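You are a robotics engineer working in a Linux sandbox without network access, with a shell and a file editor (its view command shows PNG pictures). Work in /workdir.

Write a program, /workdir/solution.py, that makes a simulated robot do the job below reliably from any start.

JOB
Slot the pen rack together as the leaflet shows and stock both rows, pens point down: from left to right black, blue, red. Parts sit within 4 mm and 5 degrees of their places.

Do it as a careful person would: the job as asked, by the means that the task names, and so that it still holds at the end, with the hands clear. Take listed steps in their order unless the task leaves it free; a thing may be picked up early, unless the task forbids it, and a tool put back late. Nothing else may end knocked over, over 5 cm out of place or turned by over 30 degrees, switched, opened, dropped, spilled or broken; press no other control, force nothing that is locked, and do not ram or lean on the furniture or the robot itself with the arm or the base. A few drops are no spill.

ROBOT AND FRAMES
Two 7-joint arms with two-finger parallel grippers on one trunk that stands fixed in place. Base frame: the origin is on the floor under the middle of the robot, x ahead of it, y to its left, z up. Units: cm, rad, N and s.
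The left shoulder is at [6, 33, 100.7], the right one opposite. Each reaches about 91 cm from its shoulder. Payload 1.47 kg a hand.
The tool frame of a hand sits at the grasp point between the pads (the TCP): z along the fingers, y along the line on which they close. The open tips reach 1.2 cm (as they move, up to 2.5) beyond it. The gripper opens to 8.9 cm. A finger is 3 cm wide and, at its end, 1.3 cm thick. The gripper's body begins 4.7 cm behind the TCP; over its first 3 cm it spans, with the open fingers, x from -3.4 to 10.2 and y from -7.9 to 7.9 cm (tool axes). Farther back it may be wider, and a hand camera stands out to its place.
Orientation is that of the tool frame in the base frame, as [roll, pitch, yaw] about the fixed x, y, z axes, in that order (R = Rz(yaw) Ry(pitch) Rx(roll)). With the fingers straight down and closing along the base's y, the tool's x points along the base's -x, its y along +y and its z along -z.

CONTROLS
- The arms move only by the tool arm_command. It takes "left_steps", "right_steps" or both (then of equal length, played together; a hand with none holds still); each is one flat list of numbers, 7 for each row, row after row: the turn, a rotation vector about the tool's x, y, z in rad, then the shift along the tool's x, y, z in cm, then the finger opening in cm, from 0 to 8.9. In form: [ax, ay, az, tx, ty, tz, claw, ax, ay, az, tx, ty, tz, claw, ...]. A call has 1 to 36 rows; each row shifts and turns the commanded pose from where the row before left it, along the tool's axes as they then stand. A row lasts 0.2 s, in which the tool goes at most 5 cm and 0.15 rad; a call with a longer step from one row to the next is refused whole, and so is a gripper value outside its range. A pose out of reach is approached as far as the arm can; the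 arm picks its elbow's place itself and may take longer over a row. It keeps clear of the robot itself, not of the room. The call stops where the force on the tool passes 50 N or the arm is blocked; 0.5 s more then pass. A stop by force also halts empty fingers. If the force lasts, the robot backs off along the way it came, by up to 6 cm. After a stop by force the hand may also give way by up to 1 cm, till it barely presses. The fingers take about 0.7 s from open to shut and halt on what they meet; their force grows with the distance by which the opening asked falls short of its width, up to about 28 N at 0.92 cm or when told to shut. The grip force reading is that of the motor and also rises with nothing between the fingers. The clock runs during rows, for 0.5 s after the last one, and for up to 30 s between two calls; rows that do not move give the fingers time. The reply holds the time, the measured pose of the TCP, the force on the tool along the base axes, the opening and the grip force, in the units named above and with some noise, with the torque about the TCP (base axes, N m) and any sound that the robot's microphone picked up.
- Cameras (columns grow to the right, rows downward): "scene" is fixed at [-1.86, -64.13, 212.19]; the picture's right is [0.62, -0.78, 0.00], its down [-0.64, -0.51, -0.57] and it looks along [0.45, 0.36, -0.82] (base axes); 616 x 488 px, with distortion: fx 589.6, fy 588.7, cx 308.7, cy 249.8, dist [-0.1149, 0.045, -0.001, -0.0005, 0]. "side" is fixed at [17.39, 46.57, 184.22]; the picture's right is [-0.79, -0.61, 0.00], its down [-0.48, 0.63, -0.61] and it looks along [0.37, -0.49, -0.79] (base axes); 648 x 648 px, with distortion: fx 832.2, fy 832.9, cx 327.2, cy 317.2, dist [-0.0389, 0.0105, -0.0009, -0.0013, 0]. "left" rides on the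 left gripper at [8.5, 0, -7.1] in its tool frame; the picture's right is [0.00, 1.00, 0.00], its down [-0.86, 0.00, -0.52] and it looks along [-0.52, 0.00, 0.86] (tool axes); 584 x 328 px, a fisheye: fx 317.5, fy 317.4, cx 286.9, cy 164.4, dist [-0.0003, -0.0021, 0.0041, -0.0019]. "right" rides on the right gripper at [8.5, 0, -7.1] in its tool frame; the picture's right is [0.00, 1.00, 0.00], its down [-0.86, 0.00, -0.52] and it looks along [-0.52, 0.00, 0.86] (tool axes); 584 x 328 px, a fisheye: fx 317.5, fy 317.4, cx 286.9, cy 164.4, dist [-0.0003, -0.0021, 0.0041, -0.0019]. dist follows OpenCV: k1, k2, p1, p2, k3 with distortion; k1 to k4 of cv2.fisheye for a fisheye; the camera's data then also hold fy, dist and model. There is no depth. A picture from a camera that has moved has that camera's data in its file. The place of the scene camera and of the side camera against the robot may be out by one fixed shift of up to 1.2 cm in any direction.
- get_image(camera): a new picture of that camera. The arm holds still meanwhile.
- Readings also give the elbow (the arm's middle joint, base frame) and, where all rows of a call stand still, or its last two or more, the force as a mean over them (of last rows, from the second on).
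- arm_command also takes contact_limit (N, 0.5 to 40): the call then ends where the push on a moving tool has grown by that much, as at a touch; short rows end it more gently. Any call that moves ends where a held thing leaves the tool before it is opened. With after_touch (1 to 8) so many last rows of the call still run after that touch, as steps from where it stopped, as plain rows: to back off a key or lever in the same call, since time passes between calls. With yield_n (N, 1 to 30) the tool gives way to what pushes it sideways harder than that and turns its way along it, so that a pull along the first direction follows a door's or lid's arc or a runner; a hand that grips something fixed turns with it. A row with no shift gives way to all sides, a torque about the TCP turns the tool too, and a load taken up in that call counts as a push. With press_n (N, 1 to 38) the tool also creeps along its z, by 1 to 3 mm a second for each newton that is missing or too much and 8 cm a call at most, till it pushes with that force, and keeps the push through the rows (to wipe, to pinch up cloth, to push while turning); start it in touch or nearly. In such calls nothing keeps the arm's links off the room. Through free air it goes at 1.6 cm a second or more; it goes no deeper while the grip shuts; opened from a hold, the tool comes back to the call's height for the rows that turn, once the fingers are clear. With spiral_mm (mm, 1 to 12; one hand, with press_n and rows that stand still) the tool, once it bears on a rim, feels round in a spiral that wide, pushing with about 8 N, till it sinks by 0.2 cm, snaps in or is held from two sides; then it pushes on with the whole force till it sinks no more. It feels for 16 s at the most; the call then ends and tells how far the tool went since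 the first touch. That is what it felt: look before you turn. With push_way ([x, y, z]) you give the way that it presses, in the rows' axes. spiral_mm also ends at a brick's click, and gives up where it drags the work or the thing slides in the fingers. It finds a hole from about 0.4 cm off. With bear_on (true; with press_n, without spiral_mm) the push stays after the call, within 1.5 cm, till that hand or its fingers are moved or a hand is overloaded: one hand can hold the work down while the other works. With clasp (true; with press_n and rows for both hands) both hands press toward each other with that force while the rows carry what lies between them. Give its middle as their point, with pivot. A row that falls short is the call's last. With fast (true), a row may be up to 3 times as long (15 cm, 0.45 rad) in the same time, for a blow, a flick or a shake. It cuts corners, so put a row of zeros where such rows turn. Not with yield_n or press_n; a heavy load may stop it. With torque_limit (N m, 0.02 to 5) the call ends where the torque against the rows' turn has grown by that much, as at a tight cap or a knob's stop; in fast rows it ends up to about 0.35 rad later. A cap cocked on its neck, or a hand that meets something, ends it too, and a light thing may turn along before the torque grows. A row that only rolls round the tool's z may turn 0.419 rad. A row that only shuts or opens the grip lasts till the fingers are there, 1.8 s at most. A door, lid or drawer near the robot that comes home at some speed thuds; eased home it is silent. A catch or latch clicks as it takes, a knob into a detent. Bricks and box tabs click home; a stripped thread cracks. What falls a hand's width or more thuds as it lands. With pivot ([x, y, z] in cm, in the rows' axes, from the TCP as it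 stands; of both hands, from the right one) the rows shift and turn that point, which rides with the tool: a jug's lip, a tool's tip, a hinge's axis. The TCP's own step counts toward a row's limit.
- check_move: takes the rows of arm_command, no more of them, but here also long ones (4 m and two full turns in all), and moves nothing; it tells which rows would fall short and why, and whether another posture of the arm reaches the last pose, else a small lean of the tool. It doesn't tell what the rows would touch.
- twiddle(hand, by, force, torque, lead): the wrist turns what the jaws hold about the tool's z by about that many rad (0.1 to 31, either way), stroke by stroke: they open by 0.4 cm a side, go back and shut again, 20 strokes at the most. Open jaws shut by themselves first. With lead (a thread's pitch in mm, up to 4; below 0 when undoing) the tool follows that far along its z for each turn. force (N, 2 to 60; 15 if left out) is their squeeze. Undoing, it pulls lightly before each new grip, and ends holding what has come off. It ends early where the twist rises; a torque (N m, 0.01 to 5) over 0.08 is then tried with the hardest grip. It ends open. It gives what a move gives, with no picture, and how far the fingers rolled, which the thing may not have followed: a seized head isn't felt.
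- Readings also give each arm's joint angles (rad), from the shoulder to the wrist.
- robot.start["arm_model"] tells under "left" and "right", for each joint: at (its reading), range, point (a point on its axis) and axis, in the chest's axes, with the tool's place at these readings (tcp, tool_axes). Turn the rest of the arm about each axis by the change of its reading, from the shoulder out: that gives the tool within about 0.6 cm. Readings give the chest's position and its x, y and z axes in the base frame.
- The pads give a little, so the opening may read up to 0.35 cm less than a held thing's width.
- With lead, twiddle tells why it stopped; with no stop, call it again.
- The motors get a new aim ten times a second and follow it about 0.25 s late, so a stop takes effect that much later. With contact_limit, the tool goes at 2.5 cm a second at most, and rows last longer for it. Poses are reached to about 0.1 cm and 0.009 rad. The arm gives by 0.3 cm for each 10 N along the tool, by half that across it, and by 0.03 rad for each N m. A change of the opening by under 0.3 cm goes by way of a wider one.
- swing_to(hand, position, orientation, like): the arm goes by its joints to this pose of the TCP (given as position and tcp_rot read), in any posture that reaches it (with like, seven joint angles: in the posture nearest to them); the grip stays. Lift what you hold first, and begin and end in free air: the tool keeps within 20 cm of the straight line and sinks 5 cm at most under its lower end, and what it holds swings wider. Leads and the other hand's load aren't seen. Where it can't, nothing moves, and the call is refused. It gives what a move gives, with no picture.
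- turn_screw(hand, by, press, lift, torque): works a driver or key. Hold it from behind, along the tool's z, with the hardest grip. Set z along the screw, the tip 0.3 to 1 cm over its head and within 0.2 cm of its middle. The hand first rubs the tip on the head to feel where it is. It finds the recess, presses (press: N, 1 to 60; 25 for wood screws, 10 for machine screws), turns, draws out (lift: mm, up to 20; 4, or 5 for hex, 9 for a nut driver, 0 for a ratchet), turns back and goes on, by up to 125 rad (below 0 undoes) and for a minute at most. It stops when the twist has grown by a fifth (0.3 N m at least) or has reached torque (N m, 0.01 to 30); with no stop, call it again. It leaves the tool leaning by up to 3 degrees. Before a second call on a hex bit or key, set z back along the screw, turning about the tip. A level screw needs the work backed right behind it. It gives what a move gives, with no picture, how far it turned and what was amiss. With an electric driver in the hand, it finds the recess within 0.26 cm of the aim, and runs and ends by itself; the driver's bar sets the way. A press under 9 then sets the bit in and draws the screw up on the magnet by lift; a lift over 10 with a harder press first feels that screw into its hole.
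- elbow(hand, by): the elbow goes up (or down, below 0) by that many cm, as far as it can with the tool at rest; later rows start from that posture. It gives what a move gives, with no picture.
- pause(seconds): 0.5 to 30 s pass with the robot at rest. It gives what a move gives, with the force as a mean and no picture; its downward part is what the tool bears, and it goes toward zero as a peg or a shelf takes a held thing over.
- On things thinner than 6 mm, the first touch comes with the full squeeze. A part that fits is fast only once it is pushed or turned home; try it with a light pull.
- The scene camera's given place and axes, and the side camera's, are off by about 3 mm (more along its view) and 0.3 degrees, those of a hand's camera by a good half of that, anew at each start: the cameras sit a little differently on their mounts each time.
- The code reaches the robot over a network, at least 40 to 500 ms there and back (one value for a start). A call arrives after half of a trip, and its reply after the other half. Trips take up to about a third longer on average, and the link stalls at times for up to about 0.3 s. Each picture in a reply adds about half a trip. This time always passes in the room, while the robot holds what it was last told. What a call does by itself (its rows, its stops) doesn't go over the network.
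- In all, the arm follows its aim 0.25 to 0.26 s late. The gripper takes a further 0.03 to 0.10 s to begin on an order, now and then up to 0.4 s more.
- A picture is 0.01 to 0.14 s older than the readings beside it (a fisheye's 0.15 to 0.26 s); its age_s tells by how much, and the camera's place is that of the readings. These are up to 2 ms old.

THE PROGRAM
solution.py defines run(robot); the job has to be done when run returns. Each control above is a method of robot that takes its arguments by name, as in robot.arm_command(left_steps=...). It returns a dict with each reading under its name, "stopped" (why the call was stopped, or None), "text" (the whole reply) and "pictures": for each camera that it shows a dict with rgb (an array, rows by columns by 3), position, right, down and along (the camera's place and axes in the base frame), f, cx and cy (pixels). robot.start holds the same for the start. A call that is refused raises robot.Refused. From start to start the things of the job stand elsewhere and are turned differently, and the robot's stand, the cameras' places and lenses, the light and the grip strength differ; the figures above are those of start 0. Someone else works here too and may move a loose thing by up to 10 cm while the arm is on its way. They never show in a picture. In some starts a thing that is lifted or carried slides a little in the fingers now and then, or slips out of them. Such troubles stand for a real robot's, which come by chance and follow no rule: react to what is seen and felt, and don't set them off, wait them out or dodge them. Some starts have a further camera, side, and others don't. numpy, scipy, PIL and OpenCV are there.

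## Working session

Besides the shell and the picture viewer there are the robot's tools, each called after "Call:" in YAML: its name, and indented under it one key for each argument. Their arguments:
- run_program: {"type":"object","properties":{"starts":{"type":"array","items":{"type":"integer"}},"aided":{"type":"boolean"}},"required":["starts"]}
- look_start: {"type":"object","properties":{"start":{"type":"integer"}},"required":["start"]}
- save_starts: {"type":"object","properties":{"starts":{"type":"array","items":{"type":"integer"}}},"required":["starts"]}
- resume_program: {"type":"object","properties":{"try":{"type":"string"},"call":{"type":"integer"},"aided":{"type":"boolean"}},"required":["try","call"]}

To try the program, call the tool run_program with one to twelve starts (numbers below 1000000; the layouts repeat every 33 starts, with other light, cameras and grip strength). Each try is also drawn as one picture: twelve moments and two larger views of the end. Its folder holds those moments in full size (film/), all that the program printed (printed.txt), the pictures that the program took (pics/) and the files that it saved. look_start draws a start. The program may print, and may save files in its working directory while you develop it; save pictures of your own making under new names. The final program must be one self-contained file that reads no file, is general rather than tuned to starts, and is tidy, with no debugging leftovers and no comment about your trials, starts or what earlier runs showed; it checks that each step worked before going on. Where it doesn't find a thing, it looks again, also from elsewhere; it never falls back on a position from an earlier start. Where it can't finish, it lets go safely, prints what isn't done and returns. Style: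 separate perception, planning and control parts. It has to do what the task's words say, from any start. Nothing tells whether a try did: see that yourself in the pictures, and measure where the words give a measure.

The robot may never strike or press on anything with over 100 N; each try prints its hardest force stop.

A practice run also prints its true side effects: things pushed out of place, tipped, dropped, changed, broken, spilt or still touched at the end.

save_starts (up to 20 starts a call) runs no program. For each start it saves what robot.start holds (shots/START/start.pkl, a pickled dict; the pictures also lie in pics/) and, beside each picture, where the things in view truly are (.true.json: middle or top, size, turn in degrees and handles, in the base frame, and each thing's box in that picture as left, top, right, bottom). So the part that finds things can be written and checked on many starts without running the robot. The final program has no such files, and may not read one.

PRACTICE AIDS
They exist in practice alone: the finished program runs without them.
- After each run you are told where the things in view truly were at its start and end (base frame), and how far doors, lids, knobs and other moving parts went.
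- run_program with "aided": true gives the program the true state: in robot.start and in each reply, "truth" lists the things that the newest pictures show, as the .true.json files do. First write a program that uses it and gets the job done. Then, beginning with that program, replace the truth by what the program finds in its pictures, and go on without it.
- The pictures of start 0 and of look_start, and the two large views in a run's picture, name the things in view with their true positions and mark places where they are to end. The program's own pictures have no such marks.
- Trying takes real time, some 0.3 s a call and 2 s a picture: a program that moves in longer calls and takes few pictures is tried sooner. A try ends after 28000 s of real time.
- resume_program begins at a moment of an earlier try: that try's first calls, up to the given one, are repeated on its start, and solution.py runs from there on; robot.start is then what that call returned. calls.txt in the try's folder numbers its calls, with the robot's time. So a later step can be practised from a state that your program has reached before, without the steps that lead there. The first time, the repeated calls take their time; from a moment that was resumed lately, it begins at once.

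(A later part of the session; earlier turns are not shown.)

```bash
cd /workdir && cat src/30_vision.py src/38_scene.py
```

```text
# ======================================================================
# Perception: pictures and model fitting
# ======================================================================

LABELS = {"table": 0, "white": 1, "wood": 2}
PIXEL_NOISE = 0.5                            # of one edge sample, allowing for errors that neighbours share
SHAPE_NOISE = 0.02                           # how far a real edge may lie from that of its shape
MOUNT_SPREAD = np.array([0.2, 0.2, 0.3, 0.003, 0.003, 0.003])


def camera_pose(picture):
    axes = np.column_stack([picture["right"], picture["down"], picture["along"]])
    return pose(Rotation.from_matrix(axes).as_matrix(), picture["position"])


class Camera:
    """A lens, and how the camera has been found to sit against its given pose."""

    def __init__(self, picture):
        self.focal = np.array([picture["f"], picture.get("fy", picture["f"])])
        self.centre = np.array([picture["cx"], picture["cy"]])
        self.size = np.array(np.shape(picture["rgb"])[1::-1])
        self.fisheye = picture.get("model") == "fisheye"
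        self.dist = np.concatenate([np.ravel(picture.get("dist", [])), np.zeros(5)])
        self.error, self.gains = np.eye(4), None

    def develop(self, rgb):
        """A picture smoothed, and scaled so that the brightest things in the camera's first one are white."""
        image = cv2.GaussianBlur(np.asarray(rgb, np.float32), (0, 0), 0.6)
        if self.gains is None:
            darkest = image.min(2)
            self.gains = 200 / image[darkest >= np.percentile(darkest, 98)].mean(0)
        return image * self.gains

    def project(self, local):
        x, y, z, k = local[..., 0], local[..., 1], local[..., 2], self.dist
        if self.fisheye:
            radius = np.hypot(x, y) + 1e-12
            angle = np.minimum(np.arctan2(radius, z), 1.4)
            a2 = angle * angle
            scale = angle * (1 + a2 * (k[0] + a2 * (k[1] + a2 * (k[2] + a2 * k[3])))) / radius
            u, v = x * scale, y * scale
        else:
            x, y = x / np.maximum(z, 1e-3), y / np.maximum(z, 1e-3)
            r2 = np.minimum(x * x + y * y, 1.0)
            scale = 1 + r2 * (k[0] + r2 * (k[1] + r2 * k[4]))
            u = x * scale + 2 * k[2] * x * y + k[3] * (r2 + 2 * x * x)
            v = y * scale + k[2] * (r2 + 2 * y * y) + 2 * k[3] * x * y
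        return np.stack([u, v], -1) * self.focal + self.centre


class View:
    """A camera at one place, with the robot's parts that block its sight, and the picture if one was taken."""

    def __init__(self, camera, given, blocked, rgb=None):
        self.camera, self.given, self.blocked = camera, given, blocked
        self.image = None if rgb is None else camera.develop(rgb)

    @property
    def pose(self):
        return self.given @ self.camera.error

    def project(self, points):
        frame = self.pose
        return self.camera.project((points - frame[:3, 3]) @ frame[:3, :3])

    def sees(self, points, others):
        """Which points lie in the picture with nothing before them."""
        pixels = self.project(points)
        result = ((pixels >= 4) & (pixels <= self.camera.size - 5)).all(-1)
        result[result] = ~Boxes.joined([others, self.blocked]).hides(points[result], self.pose[:3, 3])
        return result

    def colours(self, pixels):
        """Colours at pixel positions given in an array of shape (n, m, 2)."""
        return cv2.remap(self.image, pixels.astype(np.float32), None, cv2.INTER_LINEAR, borderMode=cv2.BORDER_REPLICATE)


def label(colours):
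    """How much each colour looks like the green table, a white part or wood, from 0 to 1."""
    red, green, blue = np.moveaxis(np.log(colours + 4), -1, 0)
    greenish = np.clip((green - (red + blue) / 2 - 0.05) / 0.08, 0, 1)
    warm, cold = np.clip((red - blue - 0.25) / 0.2, 0, 1), np.clip((blue - red - 0.3) / 0.2, 0, 1)
    bright = np.clip((colours[..., 1] - 45) / 30, 0, 1)
    brown = np.clip((red - green - 0.04) / 0.08, 0, 1) * (red - blue > 0.12)
    wood = np.maximum(warm, brown) * (red - green < 0.75) * np.clip((colours[..., 0] - 25) / 20, 0, 1)
    return np.stack([greenish * (1 - warm) * (1 - cold), (1 - greenish) * (1 - warm) * (1 - cold) * bright, wood], -1)


class Outline:
    """The edge samples of a thing that one view can measure, and where the picture really has them."""

    def __init__(self, view, shape, frame, others, stride=1):
        self.view, self.colour = view, shape.colour
        eye = apply(inverse(frame), view.pose[:3, 3])
        points, along, inward, contour, across = (values[::stride] for values in shape.edges(eye))
        hiding = Boxes.joined([others, shape.boxes.placed(frame)]) if isinstance(shape, Shape) else others
        seen = view.sees(apply(frame, points), hiding)
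        points, along, inward, contour, across = (values[seen] for values in (points, along, inward, contour, across))
        pixels, ahead, within, beside = view.project(apply(frame, points + np.stack([0 * along, 0.1 * along, 0.1 * inward, across])))
        tangent = unit(ahead - pixels)
        normal = tangent[:, ::-1] * [1, -1]
        normal *= np.where(dot(within - pixels, normal) > 0, -1, 1)      # out of the thing
        width = abs(dot(beside - pixels, normal))[:, 0]
        blurred = (width > 0.6) & (width < 4)           # two edges too close to tell apart
        keep = (contour | ~blurred) & (np.linalg.norm(ahead - pixels, axis=1) > 0.25)
        self.points, self.pixels, self.tangent, self.normal = points[keep], pixels[keep], tangent[keep], normal[keep]
        zoom = view.camera.focal[0] / np.linalg.norm(eye - points, axis=1)
        self.weight = (np.where(blurred, 0.15, np.where(contour, 1.0, 0.6)) / (PIXEL_NOISE ** 2 + (SHAPE_NOISE * zoom) ** 2))[keep]
        self.leeway = np.maximum(np.where(blurred, 1.6, 0.9), 2.5 * SHAPE_NOISE * zoom)[keep]
        self.contour, self.found = contour[keep], np.ones(len(self.points), bool)

    def plausible(self, profile):
        """Along each sample's line of colours: where an edge would have the thing on its inner side."""
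        table, white, wood = np.moveaxis(label(profile), -1, 0)
        own = {"white": white, "wood": wood, "any": 1 - table}[self.colour]
        inner, outer, contour = own[:, :-10], own[:, 10:], self.contour[:, None]
        if self.colour == "wood":
            return np.where(contour, inner - outer, inner - white[:, 10:]) > 0.2
        return np.where(contour, outer - inner, 0.0) < 0.4

    def search(self, reach):
        """Move each sample to the best edge of its direction within reach pixels."""
        if not len(self.points):
            return self
        steps = np.arange(-reach - 1.5, reach + 1.51, 0.25)
        line = self.pixels[:, None] + steps[:, None] * self.normal[:, None]
        before, middle, after = (self.view.colours(line + k * self.tangent[:, None]) for k in (-1, 0, 1))
        profile = (before + middle + after) / 3
        strength = np.linalg.norm(profile[:, 6:-2] - profile[:, 2:-6], axis=2)
        crosswise = np.linalg.norm(after - before, axis=2)[:, 5:-5] / 2
        inner, steps = strength[:, 1:-1], steps[4:-4]
        peak = (inner >= strength[:, 2:]) & (inner > strength[:, :-2]) & (inner > np.maximum(9, 1.8 * crosswise))
        merit = np.where(peak & self.plausible(profile), np.sqrt(inner) * np.exp(-1.1 * (steps[1:-1] / reach) ** 2), 0)
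        rough = steps[merit.argmax(1) + 1]
        mass = np.exp(-0.5 * (steps - rough[:, None]) ** 2) * strength ** 2
        fine = (mass * steps).sum(1) / np.maximum(mass.sum(1), 1e-9)
        self.pixels = self.pixels + (rough + np.clip(1.5 * (fine - rough), -0.4, 0.4))[:, None] * self.normal
        self.found = merit.max(1) > 0
        return self

    def linearise(self, frame):
        """World points, their misses in pixels across the edge, and how these change as the points shift."""
        world = apply(frame, self.points)
        pixels = self.view.project(world + np.vstack([np.zeros(3), 0.01 * np.eye(3)])[:, None])
        return world, dot(pixels[0] - self.pixels, self.normal)[:, 0], dot(pixels[1:] - pixels[0], self.normal)[..., 0].T / 0.01


def twist_slopes(world, slopes, axes):
    """Slopes against a small motion of the points in the given axes."""
    local = slopes @ axes[:3, :3]
    return np.hstack([local, np.cross(apply(inverse(axes), world), local)])


class Fit:
    """The pose at which a shape's edges best meet those in the pictures.

    The pose may leave the guess by about the spread: shifts in cm and turns in rad, in the given axes.
    Cameras listed as free have their mounts corrected along with it.
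    """

    def __init__(self, shape, guess, views, spread, others=Boxes(), axes=None, reaches=(6, 3, 2), start=None, free=()):
        axes = guess if axes is None else axes
        prior = np.concatenate([spread] + [MOUNT_SPREAD] * len(free)) ** -2.0
        state = np.concatenate([np.zeros(6) if start is None else start] + [as_twist(camera.error) for camera in free])
        self.frame = axes @ as_frame(state[:6]) @ inverse(axes) @ guess
        for reach in reaches:
            outlines = [Outline(view, shape, self.frame, others).search(reach) for view in views]
            for scale in (reach / 2, reach / 4, max(0.4, reach / 6)):
                self.information, pull, self.misses = np.diag(prior), prior * state, []
                for outline in outlines:
                    world, misses, slopes = outline.linearise(self.frame)
                    rows = np.hstack([twist_slopes(world, slopes, axes @ as_frame(state[:6]))]
                                     + [-twist_slopes(world, slopes, outline.view.pose) * (camera is outline.view.camera)
                                        for camera in free])
                    weights = outline.weight * outline.found / (1 + (misses / scale) ** 2)
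                    self.information = self.information + rows.T @ (rows * weights[:, None])
                    pull = pull + rows.T @ (weights * misses)
                    self.misses.append(misses)
                state = state - np.linalg.solve(self.information, pull)
                self.frame = axes @ as_frame(state[:6]) @ inverse(axes) @ guess
                for index, camera in enumerate(free, 1):
                    camera.error = as_frame(state[6 * index:6 * index + 6])
        self.outlines = outlines
        self.counts = np.array([len(outline.points) for outline in outlines])
        self.hits = np.array([(outline.found & (abs(misses) < outline.leeway)).sum() for outline, misses in zip(outlines, self.misses)])
        self.support = self.hits.sum() / (self.counts.sum() + 5.0)
        self.evidence = self.hits.sum() - 0.45 * self.counts.sum()


def best_of(fits):
    return max(fits, key=lambda fit: fit.evidence, default=None)


def search_fit(shape, guess, views, spread, others, axes=None, enough=0.8):
    """A fit from the guess; where that is poor, the best of those from around the guess."""
    best = Fit(shape, guess, views, spread, others, axes, reaches=(6, 3, 2))
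    loose = spread * (spread > [0.25, 0.25, 0.25, 0.025, 0.025, 0.025])
    for start in (sign * step for step in np.diag(loose) if step.any() for sign in (1, -1)):
        if best.support < enough:
            best = best_of([best, Fit(shape, guess, views, spread, others, axes, reaches=(9, 5, 3, 2), start=start)])
    return best


# ======================================================================
# Perception: what stands where
# ======================================================================

# The table, and the room to either side in front of it, where shop furniture may stand.
FURNITURE = Boxes.spanning((40, 125, -90, 110, TABLE_Z - 10, TABLE_Z - 0.5), (-10, 46, 52, 120, 0, 101), (-10, 40, -120, -75, 0, 101))
NAMES = {BASE: "base", HOLDER: "panel holder", PEN_BLOCK: "pen block", LEAFLET: "leaflet",
         SIDE: "side panel", PLATE: "hole plate", HEADER: "header", PEN: "pen"}
SEEN = 0.45                                  # share of a thing's edges that must show for it to count as there


class Thing:
    """A part or a stand: its pose, the stand that carries it, the seat that it is in and the grasp that holds it."""

    def __init__(self, shape, frame, carrier=None):
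        self.shape, self.frame, self.carrier, self.name = shape, frame, carrier, NAMES[shape]
        self.seat = self.grasp = self.colour = None

    @property
    def boxes(self):
        return self.shape.boxes.placed(self.frame)

    @property
    def doubt(self):
        """How far the pose may be out, and in which axes."""
        if self.grasp is not None:
            return IN_HAND[self.shape], self.frame @ self.grasp.tool @ self.grasp.pinch
        return UNMOVED if self.carrier is None else SLOTTED[self.shape], self.frame


class Scene:
    """Everything on the table, as last seen."""

    def __init__(self):
        self.things, self.stands, self.views = [], {}, []

    @property
    def base(self):
        return self.stands[BASE]

    def add(self, shape, frame, carrier=None):
        self.things.append(Thing(shape, frame, carrier))
        return self.things[-1]

    def boxes(self, *without):
        return Boxes.joined(thing.boxes for thing in self.things if thing not in without)

    def loose(self, shape):
        return [thing for thing in self.things if thing.shape is shape and thing.seat is None]

    def carried_by(self, stand):
        return [thing for thing in self.things if thing.carrier is stand]

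    def part_in(self, seat):
        return next((thing for thing in self.things if thing.seat is seat), None)

    def relocate(self, thing, frame):
        """Give a thing a new pose; what it carries goes along."""
        change = frame @ inverse(thing.frame)
        for other in self.things:
            if other is thing or other.carrier is thing:
                other.frame = change @ other.frame

    def survey(self, views, held):
        """Find all things anew in pictures from above; only the held ones and those in the rack are remembered."""
        self.views = views
        seated = [thing for thing in self.things if thing.seat is not None]
        self.things = held + seated
        in_rack = Boxes.joined(thing.boxes.placed(inverse(self.base.frame)) for thing in seated)
        self.find_stand(BASE, in_rack, views, seated)
        for shape, room in ((HOLDER, HOLDER_ROOM), (PEN_BLOCK, BLOCK_ROOM)):
            self.take_stock(self.find_stand(shape, room, views), views)
        leaflet = find_leaflet(views, self.boxes())
        if leaflet is None:
            raise Trouble("the leaflet is not to be seen")
        self.add(LEAFLET, leaflet)
        for fit in find_plates(views, self.boxes(), (REST_HEIGHT, 0.0))[:2]:
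            note('plate', rpy(fit.frame), fit.hits, fit.counts, round(fit.support, 2))
            if fit.support > 0.6:
                self.add(PLATE, fit.frame)

    def find_stand(self, shape, contents, views, carried=()):
        fit = find_stand(shape, contents, views, self.boxes(*carried))
        if fit is not None and not self.stands:           # the first find also shows how the cameras sit
            fit = Fit(shape, fit.frame, views, STANDING, reaches=(4, 2.5, 2), free=list({view.camera: 0 for view in views}))
        note('stand', NAMES[shape], fit and (rpy(fit.frame), fit.hits, fit.counts, round(fit.support, 2)))
        if fit is None or fit.support < SEEN:
            raise Trouble(f"the {NAMES[shape]} is not to be seen")
        stand = self.stands.setdefault(shape, Thing(shape, fit.frame))
        self.things.append(stand)
        self.relocate(stand, fit.frame)
        return stand

    def take_stock(self, stand, views):
        """Find anew what stands in the panel holder or in the pen block."""
        self.things = [thing for thing in self.things if thing.carrier is not stand]
        (self.find_panels if stand.shape is HOLDER else self.find_pens)(stand, views)

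    def find_panels(self, holder, views):
        for shape, fit in find_panels(holder.frame, views, self.boxes()):
            note('slot', NAMES[shape], rpy(fit.frame), fit.hits, fit.counts, round(fit.support, 2))
            if fit.support > SEEN:
                self.add(shape, fit.frame, holder)

    def find_pens(self, block, views):
        pens = [self.add(PEN, block.frame @ hole, block) for hole in BLOCK_HOLES]
        for pen in pens:
            fit = search_fit(PEN, pen.frame, views, SLOTTED[PEN], self.boxes(pen), enough=0.5)
            pen.frame, pen.colour = fit.frame, pen_colour(fit.frame, views, self.boxes(pen))
            note('pen', pen.colour, rpy(fit.frame), fit.hits, fit.counts, round(fit.support, 2))
            if pen.colour is None and fit.support < SEEN:
                self.things.remove(pen)

    def measure(self, thing, views, slack=0.0, needed=True):
        """Bring the pose of a thing up to date. If it is not there, that is trouble."""
        others, (spread, axes) = self.boxes(thing), thing.doubt
        if spread is UNMOVED:
            guess = upright(thing.frame, TABLE_Z if thing.shape in self.stands else thing.frame[2, 3])
            fit = Fit(thing.shape, guess, views, UNMOVED, others)
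            if fit.support < 0.7:
                wider = search_fit(thing.shape, guess, views, STANDING, others)
                fit = wider if wider.evidence > fit.evidence + 12 else fit
        else:
            fit = search_fit(thing.shape, thing.frame, views, spread + slack, others, axes, enough=0.55 if thing.shape is PEN else 0.75)
        note('measure', thing.name, rpy(fit.frame), 'd', tw(inverse(axes) @ fit.frame @ inverse(thing.frame) @ axes), fit.hits, fit.counts, round(fit.support, 2))
        if fit.counts.sum() < (20 if thing.shape is PEN else 50) and not needed:
            return
        if fit.support < SEEN:
            raise Trouble(f"the {thing.name} is not where it was")
        self.relocate(thing, fit.frame)

    def mouths(self, seat):
        """Where the openings for a part's ends now are."""
        points = apply(moved(seat.frame, seat.entry * Z), seat.ends)
        return np.array([apply(self.part_in(guide).frame @ inverse(guide.frame) if guide else self.base.frame, point)
                         for guide, point in zip(seat.guides, points)])

    def misfit(self, part, seat):
        """The part's pose in the axes of the seat, as a shift in cm and a turn in degrees."""
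        errors = [as_twist(inverse(self.base.frame @ seat.frame) @ part.frame @ spin(Z, angle)) for angle in SPINS[part.shape]]
        error = min(errors, key=lambda error: abs(error[5]))
        return error[:3], np.degrees(error[3:]) * [1, 1, part.shape is not PEN]

    def bare_places(self):
        """Poses at which a plate could lie on the bare table."""
        bare, grid = plan_maps(self.views, "table", TABLE_Z, self.boxes())[1] > 0.3, plan_grid(TABLE_Z + SHEET / 2)
        points = np.array(list(itertools.product(np.arange(-4, 4.1, 1.0), np.arange(-11, 11.1, 1.0), [0])))
        places = np.array([shift(*at) @ spin(Z, yaw) for at in grid[::5, ::5].reshape(-1, 3) for yaw in range(-45, 46, 15)])
        cells = np.round((points @ places[:, :3, :3].transpose(0, 2, 1) + places[:, None, :3, 3] - grid[0, 0])[..., :2] / CELL).astype(int)
        inside = ((cells >= 0) & (cells < bare.shape)).all((1, 2))
        places = places[inside][bare[cells[inside, :, 0], cells[inside, :, 1]].all(1)]
        return places[self.boxes().gaps(places, PLATE.boxes.halves[0]) > 2.0]
```

```bash
cd /workdir && cat src/40_body.py src/45_plan.py
```

```text
# ======================================================================
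# Planning: the robot's own body
# ======================================================================

UPPER_ARM, FOREARM, FOREARM_KINK = 29.77, 35.12, math.radians(12.75)
WRIST_BACK, WRIST_ASIDE = 24.7, 7.6          # from the TCP back along the tool, then aside to the wrist
CAMERA = pose(Rotation.from_matrix([[0, -0.8563, -0.5165], [1, 0, 0], [0, -0.5165, 0.8563]]).as_matrix(), (8.5, 0, -7.1))
WIDE_OPEN, FINGER = 8.9, 1.21                # widest opening, thickness of a fingertip


def fingertip(gap):
    """How far the tips reach beyond the TCP at an opening."""
    return float(np.interp(gap, [0, 2, 4.5, 6.5, WIDE_OPEN], [2.44, 2.5, 2.34, 1.98, 1.24]))


def finger_boxes(gap):
    tip, face = fingertip(gap), gap / 2
    steps = ((FINGER, 0.0, 3.3), (2.4, 3.3, 4.4), (3.6, 4.4, 7.5))
    return Boxes.spanning(*[(-1.5, 1.5, side * face, side * (face + thickness), tip - back, tip - front)
                            for thickness, front, back in steps for side in (1, -1)])


PALM = Boxes.spanning((-3.7, 3.7, -5.2, 5.2, -15, -4.7),         # housing
                      (-1.3, 1.3, -7.6, 7.6, -11, -4.4),         # knuckles
                      (-1.3, 1.3, -8.5, 8.5, -9, -5.3),
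                      (3.7, 11.1, -1.4, 1.4, -16, -6.3),         # camera on its stalk
                      (-6.6, -3.7, -2.0, 2.0, -14.5, -7.7),      # motor
                      (-4.4, 4.4, -4.4, 4.4, -30, -15))          # last link


class Posture:
    """How an arm stands for each of a stack of tool poses, with its elbow turned toward a direction."""

    def __init__(self, shoulder, poses, toward=Z):
        axis = poses[:, :3, 2]
        corner = poses[:, :3, 3] - WRIST_BACK * axis
        forearm = unit(corner - shoulder)
        for _ in range(7):
            aside = unit(forearm - dot(forearm, axis) * axis)
            wrist = corner - WRIST_ASIDE * aside
            span = np.linalg.norm(wrist - shoulder, axis=1, keepdims=True)
            out = (wrist - shoulder) / span
            up = unit(toward - dot(out, toward) * out)
            drop = np.arccos(np.clip((FOREARM ** 2 + span ** 2 - UPPER_ARM ** 2) / (2 * FOREARM * span), -1, 1))
            cosine, sine = np.cos(drop + FOREARM_KINK), np.sin(drop + FOREARM_KINK)
            forearm, above = cosine * out - sine * up, sine * out + cosine * up
        bend = unit(axis - dot(axis, forearm) * forearm)
        elbow = wrist - FOREARM * (np.cos(drop) * out - np.sin(drop) * up)
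        self.spare = UPPER_ARM + FOREARM - span[:, 0]
        self.twist = np.arctan2(dot(np.cross(-above, bend), forearm), dot(-above, bend))[:, 0]
        self.flex = np.arccos(np.clip(dot(forearm, axis), -1, 1))[:, 0]
        self.roll = np.arctan2(dot(aside, poses[:, :3, 1]), dot(aside, poses[:, :3, 0]))[:, 0]
        self.frames = np.stack([frames_from(aside, axis, (corner + wrist) / 2), frames_from(above, forearm, wrist - 16 * forearm),
                                frames_from(np.cross(out, up), unit(elbow - shoulder), (shoulder + 2 * elbow) / 3)], 1)
        self.halves = np.array([(8.0, 6.0, 4.8), (5.5, 6.0, 20.0), (6.5, 6.5, 15.0)])

    def feasible(self, spare=0.6):
        """Within reach, and with the wrist's joints well inside their ranges."""
        return ((self.spare > spare) & (self.spare < 40) & (self.flex > 0.3) & (self.flex < 2.6)
                & (abs(self.twist) < 2.0) & (abs(self.roll) < 2.75))


class Body:
    """One arm with its hand and whatever the hand carries, as boxes."""

    def __init__(self, shoulder, gap, load=None, margin=0.0):
        self.shoulder = shoulder
        self.hand = Boxes.joined([finger_boxes(gap).grown(margin), PALM.grown(0.3)] + ([] if load is None else [load]))

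    def boxes(self, tool, elbow):
        posture = Posture(self.shoulder, tool[None], elbow - self.shoulder)
        return Boxes.joined([self.hand.placed(tool), Boxes(posture.frames[0], posture.halves)])

    def assess(self, poses, obstacles, spare=0.6):
        """The room around the body at each pose, -inf where the arm cannot go, and the postures."""
        poses = np.reshape(poses, (-1, 4, 4))
        posture = Posture(self.shoulder, poses)
        fine = posture.feasible(spare)
        room = np.full(len(poses), -np.inf)
        room[fine] = np.minimum(obstacles.gaps(poses[fine, None] @ self.hand.frames, self.hand.halves).min(1),
                                obstacles.gaps(posture.frames[fine], posture.halves + 0.7).min(1))
        return room, posture


# ======================================================================
# Planning: routes, viewpoints and grasps
# ======================================================================

def plan_route(body, start, goal, obstacles):
    """Corner poses of a way from start to goal, with as much room as can be had."""
    nodes = [start, goal]
    for end in (start, goal):
        inward = unit((body.shoulder - end[:3, 3]) * [1, 1, 0])
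        for up, back in itertools.product((3, 7, 12, 18), (0, 4, 10)):
            nodes.append(moved(end, up * Z + back * inward))
        for height, back, swivel in itertools.product((97, 106), (0, 8), (-110, -55, 0, 55, 110)):
            place = end[:3, 3] + back * inward
            lean = spin(np.cross(Z, inward), 15)
            nodes.append(shift(place[0], place[1], height) @ lean @ hand_pose((0, 0, 0), heading(-inward) + swivel))
    for share, height in itertools.product((0.3, 0.5, 0.7), (95, 100, 106)):
        for end in (start, goal, line(start, goal, 1e3, 90)[1]):
            nodes.append(moved(end, np.append((start * (1 - share) + goal * share)[:2, 3], height) - end[:3, 3]))
    nodes = np.array(nodes)
    rooms, posture = body.assess(nodes, obstacles, 0.1)
    distances = np.linalg.norm(nodes[:, None, :3, 3] - nodes[None, :, :3, 3], axis=2)
    angles = np.degrees(np.arccos(np.clip((np.einsum("aij,bij->ab", nodes[:, :3, :3], nodes[:, :3, :3]) - 1) / 2, -1, 1)))
    direct = (angles < 150) & (abs(posture.roll - posture.roll[:, None]) < 2.6)      # not round the wrist's end stop
    checked = {}

    def leg_is_free(a, b, margin):
        if (a, b) not in checked:
            poses = line(nodes[a], nodes[b], 1.0, 4.0)
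            allowed = np.full(len(poses), np.inf)      # near its ends the way may be as tight as they are
            for end in (0, 1):
                away = np.linalg.norm(poses[:, :3, 3] - nodes[end, :3, 3], axis=1)
                allowed = np.minimum(allowed, max(rooms[end], -0.5) - 0.1 + 0.2 * np.maximum(away - 3, 0))
            checked[a, b] = body.assess(poses, obstacles, 0.1)[0], allowed
        room, allowed = checked[a, b]
        return (room >= np.minimum(margin, allowed)).all()

    for margin in (3.0, 1.8, 0.8):
        usable = (rooms >= min(margin, max(0.0, rooms[:2].min()))) | (np.arange(len(nodes)) < 2)
        costs = np.where(usable & usable[:, None] & direct, np.hypot(distances, 0.3 * angles) + 6, 0)
        for _ in range(250):
            before, path = dijkstra(costs, indices=0, return_predecessors=True)[1], [1]
            while before[path[0]] >= 0:
                path.insert(0, before[path[0]])
            if path[0] != 0:
                break
            blocked = next((leg for leg in zip(path, path[1:]) if not leg_is_free(*sorted(leg), margin)), None)
            if blocked is None:
                return list(nodes[path[1:]])
            costs[blocked], costs[blocked[::-1]] = 0, 0
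    raise Blocked("there is no free way for the arm")


def view_information(view, thing, others, with_mount):
    """What a picture from a view tells about the thing's pose, and about the camera's mount."""
    outline = Outline(view, thing.shape, thing.frame, others, stride=3)
    world, _, slopes = outline.linearise(thing.frame)
    rows = np.hstack([twist_slopes(world, slopes, thing.doubt[1])] + [-twist_slopes(world, slopes, view.pose)] * with_mount)
    return 3 * rows.T @ (rows * outline.weight[:, None])


def plan_viewpoints(body, camera, tool, targets, views, obstacles, with_mount, lowest):
    """Tool poses, best first, from which a hand's camera adds most to what the views tell about the targets.

    The targets map each thing to the boxes that may hide it.
    """
    random, size = np.random.default_rng(len(views)), 6000
    centre = np.mean([thing.boxes.frames[:, :3, 3].mean(0) for thing in targets], 0)
    outward = unit(random.normal(size=(size, 3)))
    outward[:, 2] = 0.25 + abs(outward[:, 2])
    eyes = centre + unit(outward) * random.uniform(15, 32, (size, 1))
    along = unit(unit(centre - eyes) + 0.13 * random.normal(size=(size, 3)))
    tools = frames_from(unit(np.cross(along, random.normal(size=(size, 3)))), along, eyes) @ inverse(CAMERA)
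    posture = Posture(body.shoulder, tools)
    easy = posture.feasible(2.0) & (abs(posture.roll) < 2.3) & (abs(posture.twist) < 1.5)
    tools = tools[easy & (tools[:, 2, 2] < -0.3) & (tools[:, 2, 3] > lowest)][:1200]
    tools = tools[body.assess(tools, obstacles)[0] > 2.0][:130]
    doubts = np.array([gap_between(tool, option) @ np.array([0.01, 0.004]) for option in tools])
    for thing, others in targets.items():
        known = np.diag(np.concatenate([thing.doubt[0]] + [MOUNT_SPREAD] * with_mount) ** -2.0)
        known = known + sum(view_information(view, thing, others, with_mount) for view in views)
        floor = np.diag(np.tile(np.repeat([0.012, 0.0008], 3), 1 + with_mount) ** 2)      # no picture does better
        for index, option in enumerate(tools):
            gain = view_information(View(camera, option @ CAMERA, body.hand.placed(option)), thing, others, with_mount)
            doubts[index] += np.linalg.slogdet(np.linalg.inv(known + gain) + floor)[1] * (1 + (thing.grasp is not None))
    return tools[np.argsort(doubts)]


def line_up(home, ends, targets, lead):
    """The pose nearest to home that points a part's ends at the targets, with the leading end right on its own."""
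    swing = np.cross(unit(home[:3, :3] @ (ends[0] - ends[-1])), unit(targets[0] - targets[-1]))
    frame = pose(turn(swing)) @ home
    return moved(frame, targets[lead] - apply(frame, ends[lead]))


class Grasp:
    """A tool pose in a thing's axes, the opening on the way in, the width held, and how awkward it is.

    The pinch is the point, in the tool's axes, about which the thing could swivel between the pads.
    """

    def __init__(self, tool, opening, width, cost, pinch=(0, 0, 1.2)):
        self.tool, self.opening, self.width, self.cost, self.pinch = tool, opening, width, cost, shift(*pinch)


def sheet_grasps(shape, spots, azimuths, tilts, opening):
    """Pinches of an upright panel from above that keep the palm clear of it."""
    grasps = [Grasp(hand_pose(spot, azimuth, tilt), opening, SHEET, cost + abs(tilt) / 80)
              for (spot, cost), azimuth, tilt in itertools.product(spots, azimuths, tilts)]
    return [grasp for grasp in grasps if shape.boxes.gaps(grasp.tool @ PALM.frames, PALM.halves).min() > 0.45]


def plate_grasps():
    """Pinches of a level plate with the lower corners of the fingertips, from hole to hole or from a hole to an end."""
    near, far, end = COLUMN_Y[0] - HOLE / 2, COLUMN_Y[0] + HOLE / 2, PLATE_LENGTH / 2
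    spans = [(-near, near, 0.0), (HOLE / 2, near, 0.3), (far, end, 0.6), (HOLE / 2, end, 0.5)]
    grasps = []
    for (low, high, cost), side, azimuth, tilt in itertools.product(spans, (1, -1), (0, 180), np.arange(17.5, 58, 2.5)):
        width, sine, cosine = high - low, math.sin(math.radians(tilt)), math.cos(math.radians(tilt))
        chord = min(HOLE - 0.16, 0.45 / (sine * cosine))             # of the corner, where it enters the hole
        corner = (shift(0, side * (low + high) / 2, SHEET / 2 - chord * sine * cosine) @ spin(Z, azimuth)
                  @ shift(chord * (sine * sine - 0.5), 0, 0) @ hand_pose((0, 0, 0), 0, tilt))
        tip = fingertip(width)
        grasps.append(Grasp(corner @ shift(1.5, 0, -tip), width + HOLE - FINGER, width, cost + abs(tilt - 32) / 50, (-1.3, 0, tip - 0.2)))
    return grasps


GRASPS = {
    SIDE: sheet_grasps(SIDE, [((x, 0, z), (z - 8.3) / 5 + abs(x - 1.2) / 4) for x in (0.6, 1.2, 1.9) for z in (8.3, 9.0, 9.7, 10.4)]
                       + [((1.65, 0, 11.0), 0.9), ((5.2, 0, 12.5), 1.8)], (0, 180), range(-35, 36, 5), 2.4),
    HEADER: sheet_grasps(HEADER, [((0, y, z), (z - 11.3) / 4 + abs(y) / 6) for y in np.arange(-4.5, 4.6, 1.5) for z in (11.3, 12, 12.7)],
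                         (90, -90), range(-45, 46, 5), 6.0),
    PLATE: plate_grasps(),
    PEN: [Grasp(hand_pose((0, 0, z), 0, tilt) @ shift(0, 0, -1.3), 2.4, 1.1, abs(tilt - 10) / 100 + (z - 11.2) / 4)
          for z in (11.2, 12.0) for tilt in range(-40, 51, 5)],
}


def rate_strokes(shoulder, grasps, frames, rise, obstacles):
    """How well each grasp suits each of the frames, all along an upright stroke: grasps by frames."""
    ratings = np.zeros((len(grasps), len(frames)))
    strokes = np.array([[moved(frame, up * Z) for up in np.linspace(0, rise, 2 + int(rise / 2.5))] for frame in frames])
    for opening in {grasp.opening for grasp in grasps}:
        chosen = [index for index, grasp in enumerate(grasps) if grasp.opening == opening]
        tools = np.array([strokes @ grasps[index].tool for index in chosen])
        room, posture = Body(shoulder, opening).assess(tools, obstacles)
        ease = np.minimum(room, 1.2) + 0.2 * np.minimum(posture.spare, 3) - 0.1 * abs(posture.roll)
        ratings[chosen] = np.where(room > 0.05, ease, -np.inf).reshape(tools.shape[:3]).min(2)
    return ratings


def ways_to_take(part):
    """Turns of a part as it is gripped, each with its cost: a pen looks the same all round, and the
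    closing fingers stand the header up in its slot or lean it over."""
    if part.shape is HEADER:
        straight = pose(part.frame[:3, :3].T @ upright(part.frame)[:3, :3])
        return [(straight @ spin(Y, lean), abs(lean) / 8) for lean in (0, -2, -4, 2, 4)]
    return [(spin(Z, angle), 0.0) for angle in (SPINS[PEN] if part.shape is PEN else [0])]


class Transfer:
    """How one hand best takes a part from where it is to one of some goals, which lie at the foot of upright strokes."""

    def __init__(self, hand, part, rise, goals, drop, obstacles):
        grasps, (turns, costs) = GRASPS[part.shape], zip(*ways_to_take(part))
        goals = [goal @ spin(Z, angle) for goal in goals for angle in SPINS[part.shape]]
        taking = rate_strokes(hand.shoulder, grasps, part.frame @ turns, rise, obstacles) - costs
        usable = np.flatnonzero(np.isfinite(taking).any(1))
        placing = np.full((len(grasps), len(goals)), -np.inf)
        placing[usable] = rate_strokes(hand.shoulder, [grasps[index] for index in usable], goals, drop, obstacles)
        ratings = (taking.max(1) + placing.max(1)) / 2 - [grasp.cost for grasp in grasps]
        best = int(ratings.argmax())
        self.hand, self.part, self.rise, self.grasp, self.rating = hand, part, rise, grasps[best], ratings[best]
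        self.way, self.goal = int(taking[best].argmax()), goals[placing[best].argmax()]

    @property
    def tool(self):
        """The tool pose for the grasp, by where the part is now known to be."""
        return self.part.frame @ ways_to_take(self.part)[self.way][0] @ self.grasp.tool
```

```bash
cd /workdir && cat src/50_control.py src/60_job.py
```

```text
# ======================================================================
# Control: the hands
# ======================================================================

SHOULDERS = {"left": (6.0, 33.0, 0.0), "right": (6.0, -33.0, 0.0)}      # from the chest


class Hand:
    """One arm: its latest readings, the pose last commanded, its camera and the thing it holds."""

    def __init__(self, robot, name):
        self.robot, self.name, self.other = robot, name, None
        self.side = 1 if name == "left" else -1
        self.shoulder = np.add(robot.start["chest position"], SHOULDERS[name])
        self.load = self.load_in_tool = None
        self.read(robot.start)
        self.aim, self.opening = self.tool, min(self.gap, WIDE_OPEN)
        picture = robot.start["pictures"][name]
        self.camera = Camera(picture)
        self.camera_offset = (self.tool @ CAMERA)[:3, 3] - picture["position"]      # pictures against readings

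    def read(self, reply):
        self.tool = pose(Rotation.from_euler("xyz", reply[self.name + "_tcp_rot"]).as_matrix(), reply[self.name + "_position"])
        self.gap, self.force = reply[self.name + "_finger_gap"], np.array(reply[self.name + "_contact_force"])
        self.joints, self.elbow = np.array(reply[self.name + "_joint angles"]), np.array(reply[self.name + "_elbow"])
        if self.load is not None:
            self.load.frame = self.tool @ self.load_in_tool

    def call(self, control, **arguments):
        try:
            reply = getattr(self.robot, control)(**arguments)
        except self.robot.Refused as refusal:
            raise Trouble(f"the {self.name} arm refused a move: {refusal}") from None
        self.read(reply)
        self.other.read(reply)
        return reply

    def body(self):
        return Body(self.shoulder, self.gap, None if self.load is None else self.load.shape.boxes.placed(self.load_in_tool))

    def boxes(self, margin=0.0):
        """The arm and the hand as they stand, without what the hand holds."""
        return Body(self.shoulder, self.gap, margin=margin).boxes(self.tool, self.elbow)

    def hold(self, thing):
        """Note where the held thing now is in the fingers."""
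        self.load, self.load_in_tool = thing, inverse(self.tool) @ thing.frame

    def tool_for(self, frame):
        """The tool pose that puts the held thing at a pose."""
        return frame @ inverse(self.load_in_tool)

    def rows(self, poses):
        """The argument that takes the hand from the first pose through the others."""
        twists = [as_twist(inverse(a) @ b) for a, b in zip(poses, poses[1:])]
        return {self.name + "_steps": [float(value) for twist in twists for value in (*twist[3:], *twist[:3], self.opening)]}

    def can_pass(self, corners):
        return "would fall short" not in self.robot.check_move(**self.rows([self.aim] + corners))["text"]

    def send(self, poses, **options):
        """Play one row to each pose; returns why the arm stopped early, or None."""
        for first in range(0, len(poses), 36):
            path = [self.aim] + poses[first:first + 36]
            stopped, self.aim = self.call("arm_command", **self.rows(path), **options)["stopped"], path[-1]
            if stopped:                      # the commanded pose stays on its line, as far along as the tool got
                along = np.concatenate([line(a, b, 0.02, 0.2) for a, b in zip(path, path[1:])])
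                self.aim = min(along, key=lambda frame: gap_between(frame, self.tool) @ np.array([1, 0.02]))
            if self.load is not None and self.gap < self.load.grasp.width - 0.35:
                lost, self.load = self.load, None
                raise Trouble(f"the {lost.name} has left the {self.name} hand")
            if stopped:
                return stopped
        return None

    def through(self, corners, step, degrees=7.5, rests=1):
        """Row poses along straight legs through the corners, resting at each."""
        poses = [self.aim]
        for corner in corners:
            poses += list(line(poses[-1], corner, step, degrees)[1:]) + [corner] * rests
        return poses[1:]

    def go(self, *corners, step=3.0):
        """Move through free air and come to rest."""
        stopped = self.send(self.through(corners, step) + [corners[-1]])
        if stopped:
            raise Trouble(f"the {self.name} arm {stopped}")
        if gap_between(self.tool, self.aim)[0] > 0.9:
            self.aim = self.tool
            raise Trouble(f"the {self.name} arm fell short of its goal")

    def feel(self, *corners, limit=3.0, step=0.15):
        """Move slowly and stop at a touch; returns whether there was one."""
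        return bool(self.send(self.through(corners, step, 1.5, rests=0), contact_limit=limit))

    def trim(self, share):
        """Take it that a share of the gap between the commanded and the measured pose will last."""
        miss = as_twist(inverse(self.aim) @ self.tool)
        note('trim', self.tool[:3, 3] - self.aim[:3, 3], np.degrees(self.aim[:3, :3] @ miss[3:]))
        self.aim = self.aim @ as_frame(share * miss)

    def settle(self, *corners, rounds=1):
        """Creep to a nearby pose; each round averages more of the arm's error away."""
        for done in range(rounds):
            self.go(*corners[-1 if done else 0:], step=0.6)
            self.trim(0.35 if rounds == 1 else 0.8 / (done + 1))

    def grip(self, opening):
        self.opening = opening
        self.send([self.aim])

    def swing(self, target):
        """Go to a pose by the joints, into the elbow-up posture."""
        posture, way = Posture(self.shoulder, target[None]), target[:3, 3] - self.shoulder
        like = [-self.side * math.atan2(way[1], way[0]), 0.3, 0.0, 1.6, -self.side * posture.twist[0], posture.flex[0],
                self.side * posture.roll[0]]
        reply = self.call("swing_to", hand=self.name, position=target[:3, 3].tolist(), like=[float(angle) for angle in like],
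                          orientation=Rotation.from_matrix(target[:3, :3]).as_euler("xyz").tolist())
        self.aim = self.tool if reply["stopped"] else target
        if reply["stopped"]:
            raise Trouble(f"the {self.name} arm {reply['stopped']}")

    def look(self):
        picture = self.robot.get_image(camera=self.name)["pictures"][self.name]
        blocked = Boxes.joined(hand.boxes(0.1) for hand in (self, self.other))
        return View(self.camera, moved(camera_pose(picture), self.camera_offset), blocked, picture["rgb"])


# ======================================================================
# The job
# ======================================================================

RISE = {SIDE: 3.5, HEADER: 3.0, PLATE: 2.5, PEN: 6.0}        # the upright stroke that frees a part from its stand
# Where to try, in turn, against an opening as seen: along it and across it in cm, and turned in degrees.
PROBES = [(0, 0, 0), (0, 0, 0), (0, 0.05, 0), (0, -0.05, 0), (0.06, 0, 0.25), (-0.06, 0, -0.25), (0, 0, 0), (0, 0.1, 0), (0, -0.1, 0),
          (-0.06, 0.03, 0.25), (0.06, -0.03, -0.25), (0, 0, 0), (0.11, 0.03, 0), (-0.11, -0.03, 0), (0, 0.15, 0), (0, -0.15, 0),
          (0.04, 0.06, -0.4), (-0.04, -0.06, 0.4)]
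ENGAGED, POISED = 0.55, -0.27                # depths of an end that is safely in its opening, and just over it


class Job:
    def __init__(self, robot):
        self.hands = Hand(robot, "left"), Hand(robot, "right")
        self.hands[0].other, self.hands[1].other = self.hands[::-1]
        self.scene, self.calibrated = Scene(), False

    # -------------------------------------------------- getting about and looking

    def obstacles(self, hand):
        return Boxes.joined([FURNITURE, self.scene.boxes(hand.load), hand.other.boxes().grown(2.0)])

    def travel(self, hand, goal):
        route = plan_route(hand.body(), hand.aim, goal, self.obstacles(hand))
        if not hand.can_pass(route):
            raise Blocked(f"the {hand.name} arm cannot follow its route")
        hand.go(*route, step=4.5 if hand.load is None else 2.5)
        note(hand.name[0], 'travel', len(route), rpy(hand.tool), 'q', hand.joints)

    def park(self, hand):
        """Take a hand up and aside, and its elbow back to the top."""
        home = hand_pose((50, hand.side * 32, 108), 0)
        if gap_between(hand.aim, home)[0] > 1.0:
            self.travel(hand, home)
        if abs(hand.joints[2]) > 0.3:
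            hand.swing(home)
            note('swung', hand.joints)

    def wake(self):
        """Bring both hands from wherever they start to above the table."""
        for hand in self.hands:
            hand.opening = WIDE_OPEN
            above = moved(hand.aim, max(0, 111 - hand.aim[2, 3]) * Z)
            hand.go(above, pose(above[:3, :3], (50, hand.side * 30, 111)), step=4.5)
            hand.swing(hand_pose((63, hand.side * 19, 108), 0, 25))

    def survey(self):
        views = []
        for hand in self.hands:
            for x, y, azimuth, tilt in ((63, 19, 0, 25), (68, 31, -25, 48)):
                self.travel(hand, hand_pose((x, hand.side * y, 108), hand.side * azimuth, tilt))
                views.append(hand.look())
        self.scene.survey(views, [hand.load for hand in self.hands if hand.load is not None])
        if not self.calibrated:
            self.calibrate()
        for stand in (self.scene.stands[HOLDER], self.scene.stands[PEN_BLOCK]):
            parts, hand = self.scene.carried_by(stand), self.nearest_hand(stand)
            if parts:
                self.park(hand.other)
                closer = views + self.inspect(hand, parts, 2, views)
                self.scene.measure(stand, closer)
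                self.scene.take_stock(stand, closer)

    def nearest_hand(self, thing):
        return min(self.hands, key=lambda hand: np.linalg.norm(thing.frame[:3, 3] - hand.shoulder))

    def inspect(self, hand, things, count=1, known=(), with_mount=False, lowest=91.0):
        """Pictures from the places where the hand's camera adds most to what the known views tell about the things."""
        targets, views = {thing: Boxes.joined([self.scene.boxes(thing), hand.other.boxes()]) for thing in things}, []
        for _ in range(count):
            options = plan_viewpoints(hand.body(), hand.camera, hand.aim, targets, [*known, *views], self.obstacles(hand), with_mount, lowest)
            for option in options[:12]:
                with contextlib.suppress(Blocked):
                    self.travel(hand, option)
                    break
                note('blocked', rpy(option))
            views.append(hand.look())
        return views

    def calibrate(self):
        """Find how each hand's camera sits on its mount, from pictures of the base from all round."""
        base, views = self.scene.base, []
        for hand in self.hands:
            self.park(hand.other)
            views += self.inspect(hand, [base], 3, with_mount=True)
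        fit = Fit(BASE, base.frame, views, STANDING, self.scene.boxes(base), free=[hand.camera for hand in self.hands])
        note('calib', rpy(fit.frame), fit.hits, fit.counts, [tw(hand.camera.error) for hand in self.hands])
        self.scene.relocate(base, fit.frame)
        self.calibrated = True

    # -------------------------------------------------- taking and putting down

    def best_transfer(self, parts, goals, drop, extra=Boxes(), without=()):
        return max((Transfer(hand, part, RISE[part.shape], goals, drop,
                             Boxes.joined([FURNITURE, extra, self.scene.boxes(part, *without)]))
                    for part in parts for hand in self.hands), key=lambda transfer: transfer.rating)

    def pick(self, transfer):
        hand, part, grasp = transfer.hand, transfer.part, transfer.grasp
        note('pick', part.name, hand.name, round(transfer.rating, 2), rpy(grasp.tool), grasp.width)
        if transfer.rating == -np.inf:
            raise Trouble(f"no hand can take the {part.name} to its place")
        self.park(hand.other)
        if abs(hand.joints[2]) > 0.6:
            self.park(hand)
        views = self.inspect(hand, [part])
        self.scene.measure(part, views)
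        hand.opening = grasp.opening
        self.travel(hand, moved(transfer.tool, (transfer.rise + 1.5 * (part.shape is SIDE)) * Z))
        self.scene.measure(part, views + [hand.look()])
        goal = transfer.tool
        up = Z if part.shape is PLATE else (goal @ inverse(grasp.tool))[:3, 2]
        if part.shape is PLATE:
            hand.settle(moved(goal, 0.8 * Z), rounds=3)
        else:
            hand.settle(moved(goal, (hand.aim[2, 3] - goal[2, 3]) * up))
        hand.feel(goal, step=0.1 if part.shape is PLATE else 0.45)
        note('at', tw(inverse(goal) @ hand.tool))
        if hand.tool[2, 3] - goal[2, 3] > (0.25 if part.shape is PLATE else 0.5):
            raise Trouble(f"the fingers met something on the way to the {part.name}")
        hand.grip(0.0)
        note('gripped', hand.gap, hand.force, tw(inverse(goal) @ hand.tool))
        if abs(hand.gap - grasp.width) > 0.3:
            raise Trouble(f"the fingers did not close on the {part.name}")
        offset = as_twist(inverse(hand.tool @ grasp.pinch) @ goal @ grasp.pinch) * [1, 0, 1, 0, 1, 0]      # the pads centre the rest
        part.frame = hand.tool @ grasp.pinch @ as_frame(offset) @ inverse(grasp.tool @ grasp.pinch)
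        part.carrier, part.grasp = None, grasp
        hand.hold(part)
        hand.go(moved(hand.aim, transfer.rise * up), step=0.8)

    def measure_load(self, hand, views):
        self.scene.measure(hand.load, views)
        hand.hold(hand.load)

    def release(self, hand):
        """Open the fingers and take them up and away."""
        part, opening = hand.load, hand.load.grasp.opening
        hand.load = part.grasp = None
        hand.grip(opening)
        hand.go(moved(hand.aim, 0.8 * Z), step=0.2)
        hand.go(moved(hand.aim, (2.0 if part.shape is PLATE else 4.0) * Z), step=1.0)

    def stage(self, plate, later):
        """Lay a plate on the bare table, where it can still be reached among the obstacles that will stand later."""
        easy = [min(GRASPS[PLATE], key=lambda grasp: grasp.cost + (grasp.tool[0, 0] < 0))]
        places = self.scene.bare_places()
        places = places[np.argsort(np.linalg.norm(places[:, :3, 3] - self.scene.base.frame[:3, 3], axis=1))]
        transfers = []
        for hand in self.hands:
            good = places[rate_strokes(hand.shoulder, easy, places, RISE[PLATE], later)[0] > 1.0][:60:2]
            if len(good):
                transfers.append(Transfer(hand, plate, RISE[PLATE], good, RISE[PLATE], Boxes.joined([FURNITURE, self.scene.boxes(plate)])))
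        if not transfers:
            raise Trouble("there is no room to lay a plate down")
        transfer = max(transfers, key=lambda transfer: transfer.rating)
        self.pick(transfer)
        hand = transfer.hand
        self.travel(hand, hand.tool_for(moved(transfer.goal, RISE[PLATE] * Z)))
        self.measure_load(hand, [hand.look()])
        hand.feel(hand.tool_for(moved(transfer.goal, 0.7 * Z)), step=0.45)
        hand.feel(hand.tool_for(moved(transfer.goal, -0.3 * Z)), step=0.12)
        note('laid', rpy(plate.frame))
        plate.frame = upright(plate.frame, TABLE_Z + SHEET / 2)
        self.release(hand)
        self.scene.measure(plate, [hand.look()])

    def stage_plates(self):
        """Move the plates that the side panels would put out of reach."""
        base, sides = self.scene.base.frame, self.scene.loose(SIDE)
        standing = Boxes.joined(SIDE.boxes.placed(base @ seat.frame) for seat in SEATS if seat.shape is SIDE)
        seats = [seat for seat in SEATS if seat.shape is PLATE]
        for plate in sorted(self.scene.loose(PLATE), key=lambda plate: plate.frame[0, 3]):
            rating = min(self.best_transfer([plate], [base @ seat.frame], seat.entry + 1.0, standing, sides).rating for seat in seats)
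            note('later', rpy(plate.frame), round(rating, 2))
            if rating < 0.3:
                self.stage(plate, Boxes.joined([FURNITURE, standing, self.scene.boxes(plate, *sides)]))

    # -------------------------------------------------- putting parts in

    def measure_rack(self, hand, seat, helped, anew):
        """Look at the held part and at the way into its seat; if helped then also with the other hand, from a new place if asked."""
        rack, views = [self.scene.part_in(guide) for guide in seat.guides if guide] or [self.scene.base], [hand.look()]
        if helped and anew:
            self.seen_from += self.inspect(hand.other, [hand.load] + rack, 1, views + self.seen_from, lowest=82.0)
            views.append(self.seen_from[-1])
        elif helped:
            views.append(hand.other.look())
        for thing in {self.scene.base: 0, **dict.fromkeys(rack)}:
            self.scene.measure(thing, views, needed=False)
        self.measure_load(hand, views)

    def engage(self, hand, seat, turned, lead, start, finish):
        """Peck until the leading end of the held part is in its opening; start and finish are depths for all ends."""
        part, ends = hand.load, apply(inverse(turned), seat.ends)
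        for attempt, (along, across, yaw) in enumerate(PROBES):
            self.measure_rack(hand, seat, part.shape is not PEN or attempt > 0, not self.seen_from or attempt % 6 == 5)
            home, mouths = self.scene.base.frame @ seat.frame, self.scene.mouths(seat)
            mouths = mouths + (along * X + across * Y - math.radians(yaw) * seat.ends[:, :1] * Y) @ home[:3, :3].T
            above, inside = (hand.tool_for(line_up(home @ turned, ends, mouths - np.outer(depths, Z), lead)) for depths in (start, finish))
            hand.settle(*[moved(hand.aim, 0.2 * Z)] * (attempt > 0), above, rounds=1 if attempt or lead else 3)
            touched = hand.feel(inside, limit=2.0, step=0.25 if part.shape is PEN else 0.07)
            depth = (mouths - apply(part.frame, ends))[lead, 2]
            note('peck', attempt, lead, 'depth', round(depth, 2), (apply(part.frame, ends) - self.scene.mouths(seat)) @ home[:3, :3], hand.force)
            if not touched or depth > ENGAGED - 0.2:
                return
            hand.trim(0.25)
            start = np.add(start, min(depth, 0.0) + POISED - start[lead]) if lead == 0 else start

        raise Trouble(f"the {seat.name} does not go in")

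    def insert(self, hand, seat, turned):
        """Lower the held part into its seat. A part that spans both side panels goes in one end after the other."""
        part, self.seen_from = hand.load, []
        skew = np.array([0, POISED - ENGAGED] if seat.shape in (PLATE, HEADER) else [0] * len(seat.ends))
        self.engage(hand, seat, turned, 0, seat.entry - seat.clear + POISED + skew, ENGAGED + skew)
        if skew.any():
            self.engage(hand, seat, turned, 1, ENGAGED + skew, ENGAGED + 0 * skew)
        for limit in (3.0, 6.0, 10.0):
            home = self.scene.base.frame @ seat.frame @ turned
            hand.feel(hand.tool_for(moved(home, 0.4 * Z)), limit=limit, step=0.3 if part.shape is PEN else 0.15)
            hand.feel(hand.tool_for(moved(home, -0.5 * Z)), limit=limit, step=0.1)
            note('home', limit, tw(inverse(home) @ part.frame), hand.force)
            if part.frame[2, 3] - home[2, 3] < 0.2:
                return
            self.measure_rack(hand, seat, bool(self.seen_from), False)
        raise Trouble(f"the {seat.name} does not go all the way in")

    def fill(self, seat):
        parts = [part for part in self.scene.loose(seat.shape) if part.colour == seat.colour]
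        if not parts:
            raise Trouble(f"no part for the {seat.name} is to be seen")
        home, hover = self.scene.base.frame @ seat.frame, seat.clear + 1.2
        transfer = self.best_transfer(parts, [home], hover)
        hand, part = transfer.hand, transfer.part
        self.pick(transfer)
        self.measure_load(hand, [hand.look()])
        self.travel(hand, hand.tool_for(moved(transfer.goal, hover * Z)))
        self.insert(hand, seat, inverse(home) @ transfer.goal)
        part.carrier, part.seat = self.scene.base, seat
        self.release(hand)
        views = [each.look() for each in self.hands if each is hand or self.seen_from]
        self.scene.measure(self.scene.base, views, needed=False)
        self.scene.measure(part, views, UNSEATED, needed=False)
        note('SEATED', seat.name, *self.scene.misfit(part, seat))

    def work(self):
        self.wake()
        self.survey()
        self.stage_plates()
        for seat in SEATS:
            self.fill(seat)
        for hand in self.hands:
            self.park(hand)


def run(robot):
    Job(robot).work()
```

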